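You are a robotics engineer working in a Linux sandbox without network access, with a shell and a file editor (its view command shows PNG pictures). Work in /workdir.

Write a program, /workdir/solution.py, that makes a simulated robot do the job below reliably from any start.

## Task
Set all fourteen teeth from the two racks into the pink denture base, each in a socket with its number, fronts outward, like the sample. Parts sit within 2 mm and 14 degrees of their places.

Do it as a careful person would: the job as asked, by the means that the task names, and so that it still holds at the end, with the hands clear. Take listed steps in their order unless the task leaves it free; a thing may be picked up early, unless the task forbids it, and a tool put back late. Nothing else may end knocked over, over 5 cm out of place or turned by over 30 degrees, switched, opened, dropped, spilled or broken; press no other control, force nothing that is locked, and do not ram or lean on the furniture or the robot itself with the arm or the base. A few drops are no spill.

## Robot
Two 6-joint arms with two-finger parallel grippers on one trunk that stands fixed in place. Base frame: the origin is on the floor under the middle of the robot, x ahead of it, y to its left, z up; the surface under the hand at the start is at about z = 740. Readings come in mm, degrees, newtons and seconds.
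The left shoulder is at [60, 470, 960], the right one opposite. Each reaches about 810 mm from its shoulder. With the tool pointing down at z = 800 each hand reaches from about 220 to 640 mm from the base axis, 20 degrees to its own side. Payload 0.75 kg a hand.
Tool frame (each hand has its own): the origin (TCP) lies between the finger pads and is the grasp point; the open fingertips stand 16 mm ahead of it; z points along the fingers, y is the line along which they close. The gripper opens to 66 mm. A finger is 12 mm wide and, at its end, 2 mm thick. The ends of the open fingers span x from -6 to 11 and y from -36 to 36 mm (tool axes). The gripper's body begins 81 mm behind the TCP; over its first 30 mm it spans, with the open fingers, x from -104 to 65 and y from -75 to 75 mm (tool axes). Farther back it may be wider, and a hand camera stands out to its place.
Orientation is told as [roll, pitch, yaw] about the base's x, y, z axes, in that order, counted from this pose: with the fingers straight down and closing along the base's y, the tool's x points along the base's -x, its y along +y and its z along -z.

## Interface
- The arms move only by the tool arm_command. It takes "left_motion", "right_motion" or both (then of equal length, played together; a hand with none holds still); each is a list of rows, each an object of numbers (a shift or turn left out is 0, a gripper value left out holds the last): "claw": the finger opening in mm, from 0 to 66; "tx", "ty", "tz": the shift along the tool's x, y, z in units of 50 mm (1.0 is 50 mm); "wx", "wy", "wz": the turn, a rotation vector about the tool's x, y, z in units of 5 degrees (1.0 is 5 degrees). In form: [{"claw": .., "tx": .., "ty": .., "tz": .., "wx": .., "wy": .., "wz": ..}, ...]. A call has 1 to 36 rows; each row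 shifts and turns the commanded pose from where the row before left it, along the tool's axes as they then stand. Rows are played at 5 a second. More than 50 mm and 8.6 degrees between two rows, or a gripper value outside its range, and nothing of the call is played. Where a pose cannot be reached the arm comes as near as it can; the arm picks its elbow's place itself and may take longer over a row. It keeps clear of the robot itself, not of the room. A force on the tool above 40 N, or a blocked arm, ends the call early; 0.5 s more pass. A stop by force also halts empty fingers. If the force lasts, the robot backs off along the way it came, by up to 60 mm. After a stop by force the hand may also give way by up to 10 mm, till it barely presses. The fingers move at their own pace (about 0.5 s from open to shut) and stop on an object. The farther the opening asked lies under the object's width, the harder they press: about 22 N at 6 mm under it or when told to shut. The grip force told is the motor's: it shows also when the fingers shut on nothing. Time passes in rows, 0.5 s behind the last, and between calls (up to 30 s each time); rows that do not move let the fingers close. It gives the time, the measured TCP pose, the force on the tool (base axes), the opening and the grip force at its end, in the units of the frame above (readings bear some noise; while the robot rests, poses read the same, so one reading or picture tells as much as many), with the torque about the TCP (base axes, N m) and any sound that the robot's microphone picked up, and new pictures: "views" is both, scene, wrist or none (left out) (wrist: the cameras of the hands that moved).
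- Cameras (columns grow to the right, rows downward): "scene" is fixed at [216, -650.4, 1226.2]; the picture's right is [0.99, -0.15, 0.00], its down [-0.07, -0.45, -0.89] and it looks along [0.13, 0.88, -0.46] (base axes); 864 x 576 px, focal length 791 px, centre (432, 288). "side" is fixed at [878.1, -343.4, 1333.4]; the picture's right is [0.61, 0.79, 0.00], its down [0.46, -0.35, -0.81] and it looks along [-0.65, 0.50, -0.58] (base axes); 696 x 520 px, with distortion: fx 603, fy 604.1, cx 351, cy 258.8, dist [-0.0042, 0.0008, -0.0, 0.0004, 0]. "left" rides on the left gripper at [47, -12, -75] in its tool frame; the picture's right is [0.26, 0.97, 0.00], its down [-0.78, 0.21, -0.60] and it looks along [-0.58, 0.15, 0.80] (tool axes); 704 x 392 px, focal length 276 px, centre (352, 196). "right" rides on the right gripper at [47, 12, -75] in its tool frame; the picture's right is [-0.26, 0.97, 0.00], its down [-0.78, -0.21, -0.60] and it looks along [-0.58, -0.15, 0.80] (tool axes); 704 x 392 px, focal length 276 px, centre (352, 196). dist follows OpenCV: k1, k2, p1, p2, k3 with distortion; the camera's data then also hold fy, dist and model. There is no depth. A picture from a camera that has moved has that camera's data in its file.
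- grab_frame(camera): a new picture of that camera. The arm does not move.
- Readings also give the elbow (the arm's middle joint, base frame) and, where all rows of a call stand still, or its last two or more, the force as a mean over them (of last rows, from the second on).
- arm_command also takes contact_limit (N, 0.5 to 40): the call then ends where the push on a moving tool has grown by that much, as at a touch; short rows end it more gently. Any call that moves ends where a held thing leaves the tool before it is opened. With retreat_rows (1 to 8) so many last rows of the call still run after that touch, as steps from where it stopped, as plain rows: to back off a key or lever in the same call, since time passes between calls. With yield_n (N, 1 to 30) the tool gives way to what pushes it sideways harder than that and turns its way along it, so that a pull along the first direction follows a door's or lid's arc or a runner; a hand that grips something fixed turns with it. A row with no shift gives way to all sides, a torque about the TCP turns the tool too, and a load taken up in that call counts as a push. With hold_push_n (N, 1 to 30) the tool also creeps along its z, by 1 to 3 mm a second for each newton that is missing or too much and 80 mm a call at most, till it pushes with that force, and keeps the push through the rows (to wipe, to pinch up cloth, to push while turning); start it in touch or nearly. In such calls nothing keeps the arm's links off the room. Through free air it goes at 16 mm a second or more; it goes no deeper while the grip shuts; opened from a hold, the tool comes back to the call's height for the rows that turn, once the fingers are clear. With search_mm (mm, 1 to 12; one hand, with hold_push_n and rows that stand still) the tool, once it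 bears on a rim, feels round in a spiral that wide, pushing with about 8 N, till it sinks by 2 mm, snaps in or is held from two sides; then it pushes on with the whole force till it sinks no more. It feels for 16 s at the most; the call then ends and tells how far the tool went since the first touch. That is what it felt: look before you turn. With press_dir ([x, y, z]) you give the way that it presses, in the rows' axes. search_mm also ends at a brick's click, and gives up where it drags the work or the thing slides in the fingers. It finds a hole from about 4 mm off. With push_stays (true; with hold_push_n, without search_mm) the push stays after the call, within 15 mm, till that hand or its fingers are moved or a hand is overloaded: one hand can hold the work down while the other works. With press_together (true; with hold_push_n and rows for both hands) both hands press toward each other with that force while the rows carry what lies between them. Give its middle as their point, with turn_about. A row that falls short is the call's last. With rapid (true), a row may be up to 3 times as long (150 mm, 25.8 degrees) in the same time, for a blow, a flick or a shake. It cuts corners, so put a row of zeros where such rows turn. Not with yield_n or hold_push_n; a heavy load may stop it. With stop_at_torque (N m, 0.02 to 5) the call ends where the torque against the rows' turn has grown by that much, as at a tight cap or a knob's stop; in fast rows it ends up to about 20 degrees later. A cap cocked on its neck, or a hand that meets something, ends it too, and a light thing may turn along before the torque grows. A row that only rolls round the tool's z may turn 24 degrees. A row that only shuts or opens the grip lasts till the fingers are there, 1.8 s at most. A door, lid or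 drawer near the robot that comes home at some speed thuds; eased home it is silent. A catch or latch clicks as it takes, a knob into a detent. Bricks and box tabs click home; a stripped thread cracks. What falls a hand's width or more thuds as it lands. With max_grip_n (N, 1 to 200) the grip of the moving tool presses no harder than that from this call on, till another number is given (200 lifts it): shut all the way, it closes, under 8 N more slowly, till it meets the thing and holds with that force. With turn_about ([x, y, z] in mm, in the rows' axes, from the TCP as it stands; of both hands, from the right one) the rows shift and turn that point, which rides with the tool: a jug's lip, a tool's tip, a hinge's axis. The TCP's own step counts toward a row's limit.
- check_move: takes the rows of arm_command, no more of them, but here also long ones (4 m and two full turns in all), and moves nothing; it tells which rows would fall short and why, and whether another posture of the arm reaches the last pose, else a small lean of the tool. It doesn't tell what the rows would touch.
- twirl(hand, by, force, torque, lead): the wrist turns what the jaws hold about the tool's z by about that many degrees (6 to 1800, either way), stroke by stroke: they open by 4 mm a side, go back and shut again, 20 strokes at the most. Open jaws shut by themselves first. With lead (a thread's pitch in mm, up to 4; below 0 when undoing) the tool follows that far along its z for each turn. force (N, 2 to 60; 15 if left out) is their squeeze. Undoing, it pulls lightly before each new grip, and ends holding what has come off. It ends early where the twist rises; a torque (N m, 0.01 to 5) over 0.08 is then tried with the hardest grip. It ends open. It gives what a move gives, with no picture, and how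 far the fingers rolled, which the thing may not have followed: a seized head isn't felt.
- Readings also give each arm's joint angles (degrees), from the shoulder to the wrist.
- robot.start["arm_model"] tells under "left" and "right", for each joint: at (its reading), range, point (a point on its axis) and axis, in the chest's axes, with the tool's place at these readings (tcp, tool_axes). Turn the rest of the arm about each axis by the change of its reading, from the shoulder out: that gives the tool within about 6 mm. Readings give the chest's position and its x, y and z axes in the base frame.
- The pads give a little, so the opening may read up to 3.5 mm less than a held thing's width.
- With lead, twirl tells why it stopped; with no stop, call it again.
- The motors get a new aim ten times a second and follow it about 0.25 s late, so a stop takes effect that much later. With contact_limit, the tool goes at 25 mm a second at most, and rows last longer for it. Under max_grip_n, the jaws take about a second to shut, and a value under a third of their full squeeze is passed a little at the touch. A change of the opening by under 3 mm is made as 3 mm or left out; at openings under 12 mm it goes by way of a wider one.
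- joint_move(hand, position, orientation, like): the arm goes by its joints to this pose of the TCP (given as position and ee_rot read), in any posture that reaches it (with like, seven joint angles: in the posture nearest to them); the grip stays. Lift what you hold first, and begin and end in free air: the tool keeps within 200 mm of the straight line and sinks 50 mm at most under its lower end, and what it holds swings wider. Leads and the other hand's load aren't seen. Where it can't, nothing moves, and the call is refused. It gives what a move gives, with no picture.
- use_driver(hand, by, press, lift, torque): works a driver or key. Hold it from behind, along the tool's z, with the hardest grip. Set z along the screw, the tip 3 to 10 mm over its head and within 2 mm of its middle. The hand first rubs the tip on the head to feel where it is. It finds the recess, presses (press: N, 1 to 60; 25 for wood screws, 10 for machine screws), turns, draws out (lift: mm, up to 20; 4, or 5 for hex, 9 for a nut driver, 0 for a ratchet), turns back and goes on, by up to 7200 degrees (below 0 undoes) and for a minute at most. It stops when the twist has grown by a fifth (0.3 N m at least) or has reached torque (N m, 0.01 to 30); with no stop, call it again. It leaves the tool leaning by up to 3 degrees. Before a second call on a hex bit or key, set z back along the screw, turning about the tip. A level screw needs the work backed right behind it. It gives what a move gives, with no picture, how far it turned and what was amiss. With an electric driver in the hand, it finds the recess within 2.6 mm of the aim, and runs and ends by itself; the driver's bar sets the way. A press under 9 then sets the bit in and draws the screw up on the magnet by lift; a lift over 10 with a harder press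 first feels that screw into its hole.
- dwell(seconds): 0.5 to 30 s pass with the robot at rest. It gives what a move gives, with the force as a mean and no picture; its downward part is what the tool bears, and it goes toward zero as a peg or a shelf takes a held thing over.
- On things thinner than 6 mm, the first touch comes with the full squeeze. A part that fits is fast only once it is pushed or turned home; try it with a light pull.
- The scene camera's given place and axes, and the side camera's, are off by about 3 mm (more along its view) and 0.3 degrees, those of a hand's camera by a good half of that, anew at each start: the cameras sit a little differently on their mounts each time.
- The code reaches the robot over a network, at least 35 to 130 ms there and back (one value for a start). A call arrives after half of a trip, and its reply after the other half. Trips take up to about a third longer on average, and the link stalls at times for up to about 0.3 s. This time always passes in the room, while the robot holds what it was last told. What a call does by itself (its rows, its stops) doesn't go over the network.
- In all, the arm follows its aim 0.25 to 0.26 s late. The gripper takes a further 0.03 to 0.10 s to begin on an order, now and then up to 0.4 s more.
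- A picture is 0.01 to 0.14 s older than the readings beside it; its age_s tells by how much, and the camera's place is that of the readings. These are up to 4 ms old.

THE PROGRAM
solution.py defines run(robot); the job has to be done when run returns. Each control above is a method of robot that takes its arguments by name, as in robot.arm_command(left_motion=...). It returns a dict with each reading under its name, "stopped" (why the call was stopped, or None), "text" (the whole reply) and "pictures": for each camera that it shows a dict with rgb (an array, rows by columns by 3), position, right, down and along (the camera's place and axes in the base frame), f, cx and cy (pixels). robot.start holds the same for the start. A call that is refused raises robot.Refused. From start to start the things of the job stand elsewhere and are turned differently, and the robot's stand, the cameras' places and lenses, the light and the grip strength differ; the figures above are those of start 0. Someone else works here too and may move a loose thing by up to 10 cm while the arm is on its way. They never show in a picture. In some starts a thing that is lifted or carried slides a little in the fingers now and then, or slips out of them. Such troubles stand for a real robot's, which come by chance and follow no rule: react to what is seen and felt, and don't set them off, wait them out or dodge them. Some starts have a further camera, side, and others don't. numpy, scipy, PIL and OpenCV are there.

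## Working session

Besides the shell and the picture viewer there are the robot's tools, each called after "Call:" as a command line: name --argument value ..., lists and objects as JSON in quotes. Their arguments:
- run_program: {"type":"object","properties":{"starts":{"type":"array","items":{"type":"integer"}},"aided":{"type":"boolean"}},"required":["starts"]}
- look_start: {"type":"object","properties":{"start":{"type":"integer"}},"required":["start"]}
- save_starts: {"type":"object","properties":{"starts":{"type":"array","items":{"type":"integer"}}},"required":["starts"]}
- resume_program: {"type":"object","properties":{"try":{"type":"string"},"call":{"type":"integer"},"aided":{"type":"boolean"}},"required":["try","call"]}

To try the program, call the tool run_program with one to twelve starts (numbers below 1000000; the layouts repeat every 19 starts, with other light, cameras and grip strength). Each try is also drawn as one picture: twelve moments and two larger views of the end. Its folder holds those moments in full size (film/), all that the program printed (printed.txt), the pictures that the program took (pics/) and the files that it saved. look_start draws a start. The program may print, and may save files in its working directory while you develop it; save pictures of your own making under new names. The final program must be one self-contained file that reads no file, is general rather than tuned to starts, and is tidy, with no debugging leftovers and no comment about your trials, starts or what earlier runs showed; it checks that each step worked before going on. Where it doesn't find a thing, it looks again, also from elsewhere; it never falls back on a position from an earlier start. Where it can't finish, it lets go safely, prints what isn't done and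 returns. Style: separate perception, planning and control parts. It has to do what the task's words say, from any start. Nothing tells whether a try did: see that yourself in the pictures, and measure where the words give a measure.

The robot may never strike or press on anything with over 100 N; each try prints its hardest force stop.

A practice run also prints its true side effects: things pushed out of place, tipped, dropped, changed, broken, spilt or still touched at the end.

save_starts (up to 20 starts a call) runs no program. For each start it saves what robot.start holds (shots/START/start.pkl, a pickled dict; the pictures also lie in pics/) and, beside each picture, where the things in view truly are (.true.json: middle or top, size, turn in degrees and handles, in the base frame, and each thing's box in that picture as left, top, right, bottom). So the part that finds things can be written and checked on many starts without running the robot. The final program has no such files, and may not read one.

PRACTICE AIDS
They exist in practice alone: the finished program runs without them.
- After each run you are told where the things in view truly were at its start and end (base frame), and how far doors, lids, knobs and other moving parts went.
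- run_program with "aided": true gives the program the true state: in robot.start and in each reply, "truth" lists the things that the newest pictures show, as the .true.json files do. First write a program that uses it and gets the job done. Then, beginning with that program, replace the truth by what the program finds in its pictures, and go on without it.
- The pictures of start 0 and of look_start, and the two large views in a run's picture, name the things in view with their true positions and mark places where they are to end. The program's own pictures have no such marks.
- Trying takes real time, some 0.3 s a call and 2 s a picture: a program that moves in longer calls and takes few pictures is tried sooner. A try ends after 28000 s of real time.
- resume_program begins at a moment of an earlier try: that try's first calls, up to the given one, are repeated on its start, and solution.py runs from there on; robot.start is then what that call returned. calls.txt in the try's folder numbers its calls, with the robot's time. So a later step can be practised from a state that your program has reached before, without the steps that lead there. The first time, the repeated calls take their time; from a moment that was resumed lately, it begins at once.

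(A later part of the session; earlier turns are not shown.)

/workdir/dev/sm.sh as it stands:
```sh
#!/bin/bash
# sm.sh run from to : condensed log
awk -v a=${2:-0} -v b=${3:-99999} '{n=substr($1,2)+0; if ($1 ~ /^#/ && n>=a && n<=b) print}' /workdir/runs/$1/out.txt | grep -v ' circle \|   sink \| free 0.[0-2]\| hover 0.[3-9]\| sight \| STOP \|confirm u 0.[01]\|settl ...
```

```bash
cd /workdir; for s in 3 9 10 8 13; do echo == $s; grep -c -- '-----' runs/015_start$s/out.txt; W=150 dev/sm.sh 015_start$s 40 99999 | grep 'TROUBLE\|put down\|search\|UNSEAT\|seat fit\|STRAY\|slid\|tilt [789][0-9] . u\|tied\|nothing'; done; grep -n "4 left\|tied" runs/015_start3/out.txt | cut -c1-160
```

```text
== 3
19
#50 tied 50 [0, 0, 0, 0, 0, 0, 3, 3, 3, 0, 0, 3, 0, 0, 0] 10
#50 tied 25 [0, 0, 0, 0, 0, 0, 5, 5, 6, 0, 0, 6, 5, 0, 4] 10
#50 tied 12 [0, 0, 0, 0, 0, 0, 5, 5, 6, 0, 0, 6, 5, 0, 4] 10
#73 examined molar [535.9 -136.5 745.0] yaw 176 tilt 82 3 u 0.14 lead 1.33 dz -4.4 | molar d[0.1 6.5 -1.0] yaw -179 tilt 81
#106 put down [412.0 36.0 740.0] yaw -30 tilt 0
#161 put down [388.0 0.0 740.0] yaw -135 tilt 0
#239 slid? u 0.12 0.11 [-0.0 -0.0 0.9 3.5 1.4 2.1]
#345 put down [526.0 -26.0 740.0] yaw 135 tilt 0
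#442 put down [414.0 -28.0 740.0] yaw 120 tilt 0
#490 slid? u 0.16 0.14 [-0.3 0.8 4.4 -0.7 4.8 -2.2]
#582 put down [454.0 -60.0 740.0] yaw -75 tilt 0
== 9
20
#43 examined molar [433.5 236.3 744.6] yaw -152 tilt 81 3 u 0.10 lead 1.64 dz -5.6 | molar d[5.5 -3.3 -0.6] yaw -147 tilt 81
#60 nothing at [436.1 42.8 750.2]
#63 nothing at [294.5 103.1 750.2]
#66 nothing at [208.6 101.7 750.2]
#94 search [515.7 32.8 804.5] ['molar']
#101 examined molar [356.7 55.6 743.9] yaw 22 tilt 83 3 u 0.11 lead 1.55 dz -6.6 | molar d[6.3 -1.6 0.1] yaw -116 tilt 83
#109 slid? u 0.20 0.21 [-0.1 -0.4 -0.9 2.1 1.3 2.1]
#109 put down [382.6 198.0 742.9] yaw 15 tilt 81
#118 examined molar [387.6 199.5 744.0] yaw 18 tilt 81 3 u 0.11 lead 1.53 dz -6.5 | molar d[6.4 -2.5 0.0] yaw 21 tilt 81
#167 slid? u 0.14 0.12 [0.3 -0.1 -0.4 -2.3 16.8 1.9]
#219 put down [528.0 -172.0 740.0] yaw 150 tilt 0
#229 examined canine [521.4 -168.6 743.1] yaw 158 tilt 81 3 u 0.09 lead 1.65 dz -7.4 | canine d[5.6 -0.4 -0.1] yaw 142 tilt 81
#240 put down [522.0 -236.0 740.0] yaw -60 tilt 0
#296 slid? u 0.14 0.15 [-0.0 0.1 0.1 -0.7 0.0 -0.2]
#321 TROUBLE the left arm stopped:  3 (left hand): the held thing left the tool; the commanded pose is now the measured one
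#367 slid? u 0.14 0.14 [0.2 0.5 -1.7 0.9 0.0 -3.8]
#400 put down [410.0 -42.0 740.0] yaw -135 tilt 0
#504 slid? u 0.16 0.12 [0.3 0.6 0.5 18.6 -14.5 1.9]
#505 slid? u 0.12 0.09 [0.1 -0.5 0.5 20.9 1.5 -3.5]
#528 slid? u 0.11 0.11 [-0.2 0.2 1.0 -2.0 4.0 -2.9]
#564 slid? u 0.17 0.17 [-0.3 0.2 0.5 3.8 -4.0 7.8]
#564 put down [382.0 102.6 743.4] yaw 83 tilt 83
#574 examined molar [383.8 111.8 744.2] yaw 87 tilt 84 3 u 0.16 lead 1.35 dz -6.6 | molar d[6.2 -1.8 -0.2] yaw -49 tilt 83
#606 slid? u 0.13 0.13 [0.1 0.1 1.1 -9.9 3.8 3.2]
#606 put down [398.0 208.0 740.0] yaw 90 tilt 0
== 10
16
#105 TROUBLE the right arm stopped:  3 (right hand): the held thing left the tool; the commanded pose is now the measured one
#186 slid? u 0.13 0.06 [-1.2 0.2 -0.2 6.4 14.1 4.6]
#233 put down [394.0 150.0 740.0] yaw -105 tilt 0
#298 TROUBLE the right arm stopped:  3 (right hand): the held thing left the tool; the commanded pose is now the measured one
#307 seat fit 3 right [-0.2 -0.1 1.0] u 0.25
#322 TROUBLE the fingers could not be brought round the premolar
#456 slid? u 0.13 0.13 [0.1 0.2 -0.6 -1.9 0.3 -5.2]
== 8
14
#137 slid? u 0.13 0.11 [-0.5 -0.5 0.3 -7.6 8.9 -1.1]
#317 slid? u 0.16 0.14 [-0.3 0.5 3.5 -0.6 5.3 -0.6]
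#493 slid? u 0.13 0.13 [-0.3 0.3 1.7 -0.8 5.1 -2.1]
== 13
21
#86 nothing at [191.9 219.7 750.2]
#109 put down [344.0 32.0 740.0] yaw 180 tilt 0
#195 TROUBLE the left arm stopped:  3 (left hand): the held thing left the tool; the commanded pose is now the measured one
#216 TROUBLE the fingers could not be brought round the central
#265 slid? u 0.17 0.15 [-0.7 0.3 1.0 12.5 4.6 -1.6]
#287 put down [328.0 232.0 740.0] yaw 15 tilt 0
#534 put down [324.0 -2.0 740.0] yaw 165 tilt 0
#548 TROUBLE the central is no longer where it was
#552 search [443.3 -4.4 765.5] ['central']
#559 examined central [450.7 6.9 743.7] yaw -85 tilt 83 3 u 0.12 lead 1.44 dz -6.5 | central d[4.3 0.1 -0.7] yaw -40 tilt 83
#575 put down [363.8 11.2 742.0] yaw 131 tilt 83
#584 examined central [367.5 3.6 743.2] yaw 128 tilt 82 3 u 0.13 lead 1.22 dz -8.0 | central d[5.5 0.4 -0.2] yaw 176 tilt 83
#585 examined central [367.3 3.4 743.0] yaw 130 tilt 82 4 u 0.14 lead 1.27 dz -8.0 | central d[5.7 0.6 0.0] yaw 176 tilt 83
#597 slid? u 0.17 0.17 [0.0 0.0 0.3 4.0 0.7 3.5]
#597 put down [368.0 4.0 740.0] yaw 180 tilt 0
15:#50 t140 tied 50 [0, 0, 0, 0, 0, 0, 3, 3, 3, 0, 0, 3, 0, 0, 0] 10
16:#50 t140 tied 25 [0, 0, 0, 0, 0, 0, 5, 5, 6, 0, 0, 6, 5, 0, 4] 10
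17:#50 t140 tied 12 [0, 0, 0, 0, 0, 0, 5, 5, 6, 0, 0, 6, 5, 0, 4] 10
79:#171 t481 ----- premolar [594.1 22.1 747.8] for 4 left left lean 44 skew 0  w 5.9
108:#226 t563 seats 2 4 left 2 []
```

```bash
cd /workdir; ls; ls src dev runs | head -150; wc -l src/*.py
```

```text
__pycache__
dev
old
out
pics
runs
shots
solution.py
src
start0
dev:
a1.py
a10.py
a11.py
a2.py
a3.py
a4.py
a5.py
a6.py
a7.py
a8.py
a9.py
a9b.py
arm.py
b1.py
b2.py
b3.py
b4.py
b5.py
b6.py
b7.py
base.py
bb_teeth_fit.py
bs.py
build.sh
c1.py
c2.py
c3.py
closeinst_off.py
d1.py
d2.py
d3.py
d4.py
d5.py
d6.py
d7.py
d8.py
d9.py
e1.py
e2.py
e3.py
e4.py
e5.py
e6.py
ed.py
f1.py
f2.py
f3.py
f4.py
f5.py
f6.py
f7.py
f8.py
f9.py
f_fit_old.py
fitshape.py
g1.py
g2.py
g3.py
g4.py
g5.py
g6.py
h1.py
h10.py
h11.py
h12.py
h2.py
h3.py
h4.py
h5.py
h6.py
h7.py
h8.py
h9.py
i1.py
i2.py
i3.py
i4.py
i5.py
i6.py
insp.py
j1.py
j10.py
j11.py
j12.py
j13.py
j14.py
j15.py
j2.py
j3.py
j4.py
j5.py
j6.py
j7.py
j8.py
j9.py
k1.py
k2.py
k3.py
k4.py
k5.py
k6.py
k7.py
kin.py
kv.py
l1.py
l2.py
l3.py
l4.py
l5.py
lib.py
mk.sh
mont.py
relief_off.py
rp.py
showfit.py
sm.sh
summ.py
t1.py
t2.py
teeth.py
v.py
wrap.py

runs:
002_start1
003_start0
004_start0
005_start0
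005_start6
005_start7
006_start7
007_start0
008_start0
008_start7
009_start0
009_start12
009_start8
010_start0
010_start14
011_start0
011_start14
012_start0
012_start12
012_start14
012_start9
013_start1
013_start12
013_start2
013_start4
   159 src/a_head.py
    95 src/b_parts.py
   117 src/bb_teeth.py
   232 src/c_view.py
   177 src/d_base.py
    80 src/e_spot.py
   347 src/f_fit.py
    84 src/f_seat.py
    38 src/g_table.py
   462 src/k_plan.py
   199 src/m_arm.py
   126 src/n_survey.py
   447 src/p_job.py
  2563 total
```

```bash
cd /workdir; cat src/k_plan.py
```

```text
# ======================================================================================
# Planning: where the gripper has room
# ======================================================================================

CLUTTER_HEIGHT = 85.0       # other things near the work are no higher than this
LOOKING_Z = TABLE_Z + 65    # the gripper looks at things from no lower than this
DECK = (195.0, 845.0)       # the robot's own deck: how far it reaches in x, and its height
RELEASE = 4.0               # by how much the fingers open to let go of a tooth in a socket


class Arch:
    """The heights of the base and of its teeth, in its own frame."""

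    CELL, HALF = 0.5, 110

    def __init__(self):
        points = (np.indices((2 * self.HALF + 1, 2 * self.HALF + 1)).transpose(1, 2, 0) - self.HALF) * self.CELL
        gum = np.zeros(points.shape[:2], np.uint8)
        cv2.polylines(gum, [np.transpose(self.cells(GUM_LINE)[::-1]).astype(np.int32)], False, 1, round(GUM_WIDTH / self.CELL))
        self.bare = np.where(gum, 0, np.where(length(points) < BASE_RADIUS + 2, -PALATE_DEPTH, -np.inf))
        crowns = np.full((len(SOCKETS), *gum.shape), -99, np.float32)
        for crown, (shape, seat) in zip(crowns, seated_teeth(SOCKETS)):
            surface = carry(seat, shape.surface)
            np.maximum.at(crown, self.cells(surface), surface[:, 2])
            crown[:] = grown(crown, 1)
        self.crowns, self.owners = np.maximum(crowns.max(0), self.bare), crowns.argmax(0)

    def cells(self, points):
        cells = np.clip(points[..., :2] / self.CELL + self.HALF + 0.5, 0, 2 * self.HALF)
        return tuple(np.moveaxis(cells.astype(int), -1, 0))

    def heights(self, points, filled):
        cells, there = self.cells(points), np.array([socket in filled for socket in SOCKETS])
        return np.where(there[self.owners[cells]], self.crowns[cells], self.bare[cells])


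ARCH = Arch()


class Bench:
    """What is known about the table and the work on it."""

    def __init__(self, base, racks, things):
        self.base = base
        self.filled = []        # the sockets that hold their teeth
        self.unchecked = None   # the socket last worked at, till the base has been looked at
        self.loose = []         # matches of the teeth that stand or lie about
        self.places = []        # where teeth have stood, so that the table is level there
        self.failures = []      # tool poses in which a tooth could not be taken
        self.racks, self.things = racks, things

    @property
    def complete(self):
        return len(self.filled) == len(SOCKETS)

    def on_table(self, kind):
        return [tooth for tooth in self.loose if tooth.shape.kind == kind and not self.on_base(tooth.middle)]

    def on_base(self, place):
        return gap(place, self.base[:3, 3]) < BASE_RADIUS + 5 and place[2] > RIM_Z - 25

    def missing_kinds(self):
        """One entry for each empty socket that no loose tooth is known for."""
        return list((self.wanted() - Counter(tooth.shape.kind for tooth in self.loose)).elements())

    def surplus_kinds(self):
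        return list(Counter(tooth.shape.kind for tooth in self.loose) - self.wanted())

    def wanted(self):
        return Counter(socket.kind for socket in SOCKETS if socket not in self.filled)

    def handicaps(self, factor=1.15):
        """For recognising a tooth: a factor against each kind of which none is missing."""
        return {kind: 1.0 if kind in self.missing_kinds() else factor for kind in SHAPES}

    def add(self, tooth):
        """Note a tooth that was found: as seated if it is right down in an empty socket, else as loose."""
        for socket in SOCKETS:
            if socket not in self.filled and socket.holds(inverse(self.base) @ tooth.frame):
                self.filled.append(socket)
                return
        self.loose = [other for other in self.loose if length(other.middle - tooth.middle) > 4] + [tooth]
        if tilt_of(tooth.frame) < 10 and not self.on_base(tooth.middle):
            self.places.append(tooth.frame[:3, 3])

    def surroundings(self, place):
        """The base and the known teeth near a place, but for one right there."""
        teeth = [(tooth.shape, tooth.frame) for tooth in self.loose if 5 < length(tooth.middle - place) < 40]
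        if gap(place, self.base[:3, 3]) > 2 * BASE_RADIUS:
            return Surroundings(teeth)
        return Surroundings(teeth + crowns_in(self.filled, self.base), self.base)

    def promising_spots(self, sightings, least):
        """The places of the ivory spots in some views that may be teeth, the likeliest first."""
        marks, votes, chances, _ = gather_spots(sightings, 8)
        merits = (votes / (chances + 1.5) - 0.6 * (grown(self.racks, 2) > 0)[map_cells(marks)] - 0.3 * self.things[map_cells(marks)]
                  - np.maximum(gap(marks, np.median(self.places, axis=0)) - 300, 0) / 400)
        return [marks[index] for index in np.argsort(-merits) if merits[index] > least and votes[index] > 0.2 * chances[index]]

    def bareness(self):
        """For each of MAP_POINTS, how far the table is bare round it."""
        taken = self.racks | (opened(self.things, 5) > 0) | (gap(MAP_POINTS, self.base[:3, 3]) < BASE_RADIUS + 10)
        for other in self.loose:
            taken[map_cells(other.middle)] = True
        return ndimage.distance_transform_edt(~taken) * MAP_CELL

    def free_places(self):
        """Places among the teeth where one can be put down, and what speaks against each."""
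        among = np.zeros(self.racks.shape, np.uint8)
        cv2.fillConvexPoly(among, cv2.convexHull(np.transpose(map_cells(np.array(self.places))[::-1]).astype(np.int32)), 1)
        room, places = self.bareness() * among, []
        while len(places) < 14 and room.max() > 18:
            places.append((MAP_POINTS[np.unravel_index(room.argmax(), room.shape)], room.max()))
            room[gap(MAP_POINTS, places[-1][0]) < 50] = 0
        return np.reshape([place for place, _ in places], (-1, 3)), np.array([max(40 - free, 0) / 8 for _, free in places])


class Ground:
    """Maps of how high things stand round a tooth: as far as is known, and as is to be feared.

    Each map has a second, widened form for the sparse points of the gripper's body.
    """

    def __init__(self, bench, tooth=None):
        self.bench = bench
        known = np.where(MAP_POINTS[..., 0] < DECK[0], DECK[1], np.where(bench.racks, RACK_Z, TABLE_Z)).astype(np.float32)
        for other in bench.loose:
            if other is not tooth:
                surface = carry(other.frame, other.shape.surface)
                np.maximum.at(known, map_cells(surface), surface[:, 2])
        away = np.ones(known.shape, np.uint8)
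        away[map_cells(np.array(bench.places + [other.middle for other in bench.loose] + [MAP_CORNER]))] = 0
        away = cv2.distanceTransform(away, cv2.DIST_L2, 3) * MAP_CELL
        feared = TABLE_Z + bench.things * (np.clip(1.5 * (away - 18), 0, CLUTTER_HEIGHT) + 1.5 * np.maximum(away - 125, 0))
        base = RIM_Z + ARCH.heights(carry(inverse(bench.base), MAP_POINTS), bench.filled)
        self.known = grown(known, 1), grown(np.maximum(known, base).astype(np.float32), 6) + 4
        self.feared = feared, grown(np.maximum(feared, TABLE_Z + 15).astype(np.float32), 6) + 4

    def clearances(self, tools, openings):
        """How far the gripper stays above what is known, and above what is feared."""
        fingers, body = carry(tools, finger_points(openings)), carry(tools, BODY_POINTS)
        cells = map_cells(fingers), map_cells(body)
        known, feared = ([heights[own] for heights, own in zip(maps, cells)] for maps in (self.known, self.feared))
        near = gap(fingers, self.bench.base[:3, 3]) < BASE_RADIUS + 3
        arch = RIM_Z + ARCH.heights(carry(inverse(self.bench.base), fingers[near]), self.bench.filled)
        known[0][near] = np.maximum(known[0][near], arch)
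        return [np.minimum((fingers[..., 2] - low).min(-1), (body[..., 2] - high).min(-1)) for low, high in (known, feared)]


def strain(arms, tools):
    """For each arm, how awkward some tool poses are; infinite where they cannot be taken up."""
    costs = []
    for arm in arms:
        joints = arm.calibration.solve(tools, rough=True)
        cost = (np.maximum(42 - joints[..., 2], 0) ** 2 + np.maximum(30 - joints[..., 4], 0) ** 2) / 100
        costs.append(np.where(arm.chain.allows(joints), cost, np.inf))
    return np.array(costs)


def viewpoints(arm, target, ground, opening, nearest=110, above=0.5):
    """Joint angles for close looks at a place, each from as new a side as possible.

    above is how far, in focal lengths, the place is to appear above the picture's middle.
    """
    mount, distances = arm.calibration.mount, np.arange(nearest, 230.0, 6)
    leans, yaws = (grid.ravel() for grid in np.meshgrid((8, 30, 42), np.arange(0, 360, 20)))
    turns = (turn('z', yaws + heading(target - arm.chain.shoulder)) @ turn('y', 180 - leans))[:, :3, :3]
    rays = turns @ mount[:3, :3] @ unit(np.array([0, -above, 1]))
    tools = pose(turns[:, None], (target - turns @ mount[:3, 3])[:, None] - distances[:, None] * rays[:, None])
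    known, feared = ground.clearances(tools, opening)
    fits = (known > 8) & (feared > 0) & (carry(tools, np.vstack([BODY_POINTS, FINGERTIP]))[..., 2].min(-1) > LOOKING_Z)
    tools = tools[np.arange(len(tools)), fits.argmax(1)]
    usable = fits.any(1) & (strain([arm], tools)[0] < np.inf)
    merits = np.where(usable, -distances[fits.argmax(1)] - 2 * np.abs(leans - 30) / 3, -np.inf)
    joints, novelty = arm.calibration.solve(tools), np.full(len(rays), 0.8)
    for _ in range(usable.sum()):
        best = np.argmax(merits + 200 * novelty - 0.15 * np.abs(joints - arm.joints).max(1))
        merits[best], novelty = -np.inf, np.minimum(novelty, length(rays - rays[best]))
        yield joints[best]


def face(arm, target, distance, lean, side_lean, spin, beside=0):
    """Joint angles that put a target into the finger-free half of the hand's view; or None.

    The hand leans further outward than asked where it could not reach otherwise.
    """
    azimuth = heading(target - arm.chain.shoulder)
    for lean in range(lean, 41, 3):
        tool = (shift(*target) @ turn('z', azimuth) @ turn('x', side_lean) @ turn('y', 180 - lean)
                @ turn('z', spin) @ shift(-8, beside, -distance - FINGERTIP[2]))
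        joints = arm.calibration.solve(tool)
        if arm.chain.allows(joints):
            return joints
    return None


def base_lookout(arm, spin, bench):
    """Joint angles that show the base, and a held tooth against bare table beside it."""
    bareness, options = bench.bareness(), []
    for extra in (0, -40, 40, -80, 80):
        for beside in (-60, 60):
            joints = face(arm, bench.base[:3, 3], 42, 0, 0, wrap(spin + extra), beside)
            if joints is not None:
                tool = arm.calibration.tool(joints)
                eye = (tool @ arm.calibration.mount)[:3, 3]
                ray = carry(tool, FINGERTIP) - eye
                backdrop = bareness[map_cells(eye + ray * (TABLE_Z - eye[2]) / ray[2])]
                options.append((min(backdrop, 30) - abs(extra) / 8 - tilt_of(tool @ FINGERS_DOWN) / 3, joints))
    return max(options, key=lambda option: option[0], default=(0, None))[1]


# ======================================================================================
# Planning: how to hold a tooth and where to take it
# ======================================================================================

# How far up a standing tooth the fingers take it: on its front and back, and on its sides.
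GRIP_HEIGHTS = {'central incisor': (10.2, 13.6), 'lateral incisor': (10.2, 13.4), 'canine': (10.5, 12.5),
                'premolar': (11.9, 12.3), 'molar': (11.9, 12.3)}
LEANS = (-42, -34, -26, -18, -9, 0, 8, 15, 22, 28, 34, 39, 44)


@dataclass(eq=False)
class Hold:
    """A way to hold a tooth, or a stack of such ways."""
    shape: Shape
    tool: np.ndarray        # the tool's pose in the tooth's frame
    width: np.ndarray

    def __getitem__(self, index):
        return Hold(self.shape, self.tool[index], np.asarray(self.width)[index])

    def __add__(self, other):
        return Hold(self.shape, np.concatenate([self.tool, other.tool]), np.r_[self.width, other.width])

    @property
    def approach(self):
        """The opening with which the fingers come down round the tooth."""
        return np.maximum(self.width + 8, 13.0)

    @property
    def lean(self):
        """Of the tool from the tooth's axis; positive where the camera looks at the tooth's side."""
        return np.degrees(np.arctan2(-self.tool[..., 2, 0], -self.tool[..., 2, 2]))

    @property
    def skew(self):
        """By how much the fingers close aslant of the tooth's faces."""
        return np.abs((heading(self.tool[..., :2, 1]) + 45) % 90 - 45)

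    @property
    def blind(self):
        """Whether the camera looks along the tooth, so that the crown hides the root."""
        return np.abs(self.lean + 25) < 21

    @property
    def rolling(self):
        """Whether the fingers are on the slopes of a front tooth."""
        return (self.shape.period == 360) & (np.abs(self.tool[..., 1, 1]) > 0.5)

    @property
    def cost(self):
        return (np.abs(self.lean - 8) / 12 + self.skew / 5 + 3.0 * self.blind + 2.0 * self.rolling
                + 4.0 * (self.blind & self.rolling))


def centred(shape, tools):
    """Holds with some tool poses shifted so that the tooth is midway between the fingers."""
    points = carry(inverse(tools), shape.surface[::3])
    across = np.where(points[..., 2] < FINGERTIP[2], points[..., 1], np.nan)
    low, high = np.nanmin(across, -1), np.nanmax(across, -1)
    return Hold(shape, tools @ pose(position=np.outer(low + high, (0, 0.5, 0))), high - low)


def standing_holds(shape):
    return centred(shape, np.array([
        standing(0, 0, GRIP_HEIGHTS[shape.kind][60 < yaw % 180 < 120], yaw) @ turn('y', 180 - lean) @ shift(*-GRIP_POINT)
        for yaw in range(0, 360, 15) for lean in LEANS]))


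STANDING_HOLDS = {kind: standing_holds(shape) for kind, shape in SHAPES.items()}


def holds_of(tooth):
    """The ways to take a tooth.  A lying one is pinched across its thickest part, right down at what it lies on."""
    if not tooth.lies:
        return STANDING_HOLDS[tooth.shape.kind]
    on_its_side = tooth.shape.period == 360 and abs(tooth.frame[2, 0]) > 0.6
    crown, floor = carry(tooth.frame, (0, 0, 10.3 if on_its_side else 12.5)), carry(tooth.frame, tooth.shape.surface)[:, 2].min()
    corner = standing(*crown[:2], max(floor, TABLE_Z) + 0.3, heading(-tooth.frame[:3, 2]))
    tools = [corner @ shift(0, 0, 6 * abs(np.sin(np.radians(cant)))) @ turn('x', cant) @ turn('y', 180 - slope)
             @ shift(np.clip(-slope / 4, -4.9, 4.9), 0, 0) @ turn('z', spin) @ shift(*-FINGERTIP)
             for cant in (0, -12, 12, -22, 22) for slope in (-42, -35, -25, -12, 0, 12, 22, 30, 36, 42) for spin in (0, 180)]
    return centred(tooth.shape, inverse(tooth.frame) @ np.array(tools))


def tipped(tooth, tilt, clearance):
    """A pose over the origin of a lying tooth that is tipped further the way it lies, to some tilt."""
    frame = turn('y', tilt - tilt_of(tooth.frame)) @ turn('z', -heading(tooth.frame[:3, 2])) @ shift(*-tooth.middle) @ tooth.frame
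    return shift(0, 0, clearance - carry(frame, tooth.shape.surface)[:, 2].min()) @ frame


def gripped(shape, tool, opening):
    """The hold that the fingers have shut on; their opening shows if a back tooth is a quarter turn further round."""
    turns = np.array((0, 90) if shape.period == 180 else (0,))
    holds = centred(shape, turn('z', turns) @ tool)
    return holds[np.argmin(np.abs(opening + PAD_GIVE - holds.width) + 0.4 * (turns > 0))]


def room_to_sink(hold, mouth, filled):
    """How deep a root can enter a socket's mouth before the fingers touch: while they hold it, and as they let go."""
    outlines = (carry(mouth @ hold.tool, finger_points(hold.width - PAD_GIVE + play)) for play in (0, RELEASE + 1.5))
    return np.minimum.accumulate([(points[..., 2] - ARCH.heights(points, filled)).min(-1) for points in outlines])


def mouths_of(socket):
    """The poses of a tooth about to enter a socket: two where it looks the same both ways round."""
    return socket.frame @ turn('z', np.arange(0, 360, SHAPES[socket.kind].period))


def next_aim(misses):
    """Where to try a socket's mouth next, from where the root has landed on its rim so far."""
    grid = np.mgrid[-3:3.1:0.25, -3:3.1:0.25].reshape(2, -1).T
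    belief = np.exp(-(length(grid) / 1.3) ** 2)
    for miss in misses:
        belief *= 1 - 0.9 * np.exp(-(length(grid - miss[:2]) / 0.9) ** 4)
    return np.r_[grid[(np.exp(-(length(grid[:, None] - grid) / 0.8) ** 2) @ belief).argmax()], 0]


@dataclass(eq=False)
class Move:
    """An arm takes a tooth with a hold, to bring it to a socket in the end."""
    tooth: Match
    socket: Socket
    arm: object
    hold: Hold
    patience: int       # how often it may be brought there before it is put down to be looked at again


class Planner:
    """Chooses the cheapest ways for the teeth.  Costs are arrays over the arms, the holds and the poses."""

    DETOUR = 9.0        # the cost of putting a tooth down to take it anew
    HEADSTAND = 200.0   # the tilt from which a tooth on its cutting edge falls onto its front

    def __init__(self, arms, bench):
        self.arms, self.bench = arms, bench

    def table_costs(self, holds, frames, ground):
        """Of taking a tooth, or of putting it down, in some poses; the fingers had better be level."""
        tools = frames @ holds.tool[:, None]
        costs = strain(self.arms, tools) + strain(self.arms, shift(0, 0, 45) @ tools) / 2
        crowding, possible = np.zeros(costs.shape[1:]), np.argwhere(costs.min(0) < np.inf)
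        for part in np.array_split(possible, len(possible) // 1000 + 1):
            known, feared = ground.clearances(tools[tuple(part.T)], holds.approach[part[:, 0]])
            crowding[tuple(part.T)] = np.where(known < -4, np.inf, 5 * np.maximum(-known, 0) + np.maximum(-feared, 0) / 4)
        for failure in self.bench.failures:
            crowding += 6 * ((length(tools[..., :3, 3] - failure[:3, 3]) < 10)
                             & ((tools[..., :3, :3] * failure[:3, :3]).sum((-1, -2)) > 2.9))
        return costs + crowding + 20 * np.abs(tools[..., 2, 1])

    def reach_costs(self, holds, socket, ground):
        """Of bringing a tooth to each of a socket's mouths."""
        tools = self.bench.base @ mouths_of(socket) @ holds.tool[:, None]
        body = carry(tools, BODY_POINTS)
        known, feared = ((body[..., 2] - 6 - maps[1][map_cells(body)]).min(-1) for maps in (ground.known, ground.feared))
        return (2 * strain(self.arms, tools) + strain(self.arms, shift(0, 0, 20) @ tools) / 2 + holds.cost[:, None]
                + np.where(known < -6, np.inf, np.maximum(-feared, 0) / 4))

    @staticmethod
    def sinking_costs(holds, socket, filled):
        """Of the want of room at each of a socket's mouths."""
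        shut, parted = np.stack([room_to_sink(holds, mouth, filled) for mouth in mouths_of(socket)], -1)
        return np.where((shut < 2.5) | (parted < 1.5), np.inf, 2 * np.maximum(5 - shut, 0) ** 2 + 2 * np.maximum(4.5 - parted, 0) ** 2)

    def socket_costs(self, holds, socket, ground):
        return self.reach_costs(holds, socket, ground) + self.sinking_costs(holds, socket, self.bench.filled)

    def rests(self, tooth, first, socket, ground):
        """Poses to put a tooth down in, and the cost of all the way through each for some first holds.

        An incisor that lies with its root up cannot be stood up at once, but it can be let fall over onto its front.
        """
        places, doubts = self.bench.free_places()
        later, attitudes = STANDING_HOLDS[tooth.shape.kind], [np.eye(4)]
        later = later[later.skew < 1]
        if tooth.lies:
            attitudes += [tipped(tooth, tilt_of(tooth.frame), 0), tipped(tooth, self.HEADSTAND, 2)][:1 + (tilt_of(tooth.frame) > 95)]
            later = later + holds_of(tooth)
        turns = turn('z', np.arange(0, 360, 15))[:, None] @ np.array(attitudes)
        frames = pose(position=places)[:, None, None] @ turns
        holds = first + later
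        table = self.table_costs(holds, frames.reshape(-1, 4, 4), ground)
        onward = direct = self.socket_costs(holds, socket, ground).min(-1)
        for _ in range(3):
            after = (table + onward[..., None])[:, len(first.width):].min((0, 1)).reshape(frames.shape[:3])
            after[..., 2:] = 2 * self.DETOUR
            beside = np.minimum(np.maximum(np.roll(after, 1, 1), np.roll(after, -1, 1)), after + 10)
            costs = table + self.DETOUR + (0.7 * after + 0.3 * beside + doubts[:, None, None]).ravel()
            costs += holds.cost[:, None] / 2
            onward = np.minimum(direct, costs.min(-1, initial=np.inf))
        return frames.reshape(-1, 4, 4), costs[:, :len(first.width)]

    def share_out(self):
        """Give each loose tooth a socket: for each socket its tooth, the holds and their costs."""
        bench, options = self.bench, {}
        empty = [socket for socket in SOCKETS if socket not in bench.filled]
        table = np.full((len(bench.loose), len(empty)), 1e6)
        for row, tooth in enumerate(bench.loose):
            ground, holds = Ground(bench, tooth), holds_of(tooth)
            taking = self.table_costs(holds, tooth.frame[None], ground)
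            anew = STANDING_HOLDS[tooth.shape.kind]
            anew = anew[anew.skew < 1]
            taking = np.concatenate([taking, np.full((len(self.arms), len(anew.width), 1), min(taking.min(), 50) + self.DETOUR)], 1)
            holds, taking = (holds + anew)[taking.min((0, 2)) < np.inf], taking[:, taking.min((0, 2)) < np.inf]
            for column, socket in enumerate(empty):
                if socket.kind == tooth.shape.kind:
                    options[row, column] = tooth, holds, (taking + self.reach_costs(holds, socket, ground)).min(0)
                    table[row, column] = min((options[row, column][2] + self.sinking_costs(holds, socket, bench.filled)).min(), 100)
        return {empty[pair[1]]: options[pair] for pair in zip(*linear_sum_assignment(table)) if pair in options}

    def agenda(self):
        """Teeth and their sockets: first those that had better precede their neighbours, then the hard ones."""
        shares = self.share_out()
        costs = np.zeros((len(SOCKETS), 2, 2))      # by whether the neighbours before and after are set earlier
        for socket, (_, holds, reaching) in shares.items():
            index = SOCKETS.index(socket)
            for before, after in np.ndindex(2, 2):
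                filled = self.bench.filled + SOCKETS[max(index - before, 0):index] + SOCKETS[index + 1:index + 1 + after]
                costs[index, before, after] = min((reaching + self.sinking_costs(holds, socket, filled)).min(), 100)
        orders = np.indices([2] * (len(SOCKETS) + 1)).reshape(len(SOCKETS) + 1, -1).T
        before, after = orders[:, :-1], 1 - orders[:, 1:]
        totals = costs[np.arange(len(SOCKETS)), before, after].sum(1)
        regrets = np.where(before + after == 0, totals[:, None], np.inf).min(0) - costs[:, 0, 0] / 30
        return [(shares[socket][0], socket) for socket in sorted(shares, key=lambda socket: regrets[SOCKETS.index(socket)])]

    def next_move(self):
        """How to take the next tooth; None if no loose tooth can be brought to a socket."""
        for tooth, socket in sorted(self.agenda(), key=lambda pair: not self.bench.on_base(pair[0].middle)):
            holds, ground = holds_of(tooth), Ground(self.bench, tooth)
            taking = self.table_costs(holds, tooth.frame[None], ground)[..., 0]
            costs = taking + self.socket_costs(holds, socket, ground).min(-1)
            if costs.min() > (taking + holds.cost / 2).min() + self.DETOUR:
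                easy = np.unique(np.argsort(taking + holds.cost / 2)[:, :20])
                detours = self.rests(tooth, holds[easy], socket, ground)[1].min(-1, initial=np.inf)
                costs[:, easy] = np.minimum(costs[:, easy], taking[:, easy] + detours)
            if costs.min() < np.inf:
                arm, hold = np.unravel_index(costs.argmin(), costs.shape)
                patience = 0 if self.bench.on_base(tooth.middle) else 2 if tooth.lies else 4
                return Move(tooth, socket, self.arms[arm], holds[hold], patience)
        return None

    def destination(self, move):
        """For a tooth in the hand: a mouth of its socket and None, or None and a pose on the table."""
        arm, ground = self.arms.index(move.arm), Ground(self.bench, move.tooth)
        direct = self.socket_costs(move.hold[None], move.socket, ground)[arm, 0] + (0 if move.patience > 0 else np.inf)
        if direct.min() > self.DETOUR:
            frames, costs = self.rests(move.tooth, move.hold[None], move.socket, ground)
            if costs[arm, 0].min(initial=np.inf) + 2 < direct.min():
                return None, frames[costs[arm, 0].argmin()]
        return (mouths_of(move.socket)[direct.argmin()], None) if direct.min() < np.inf else (None, move.tooth.frame)
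```

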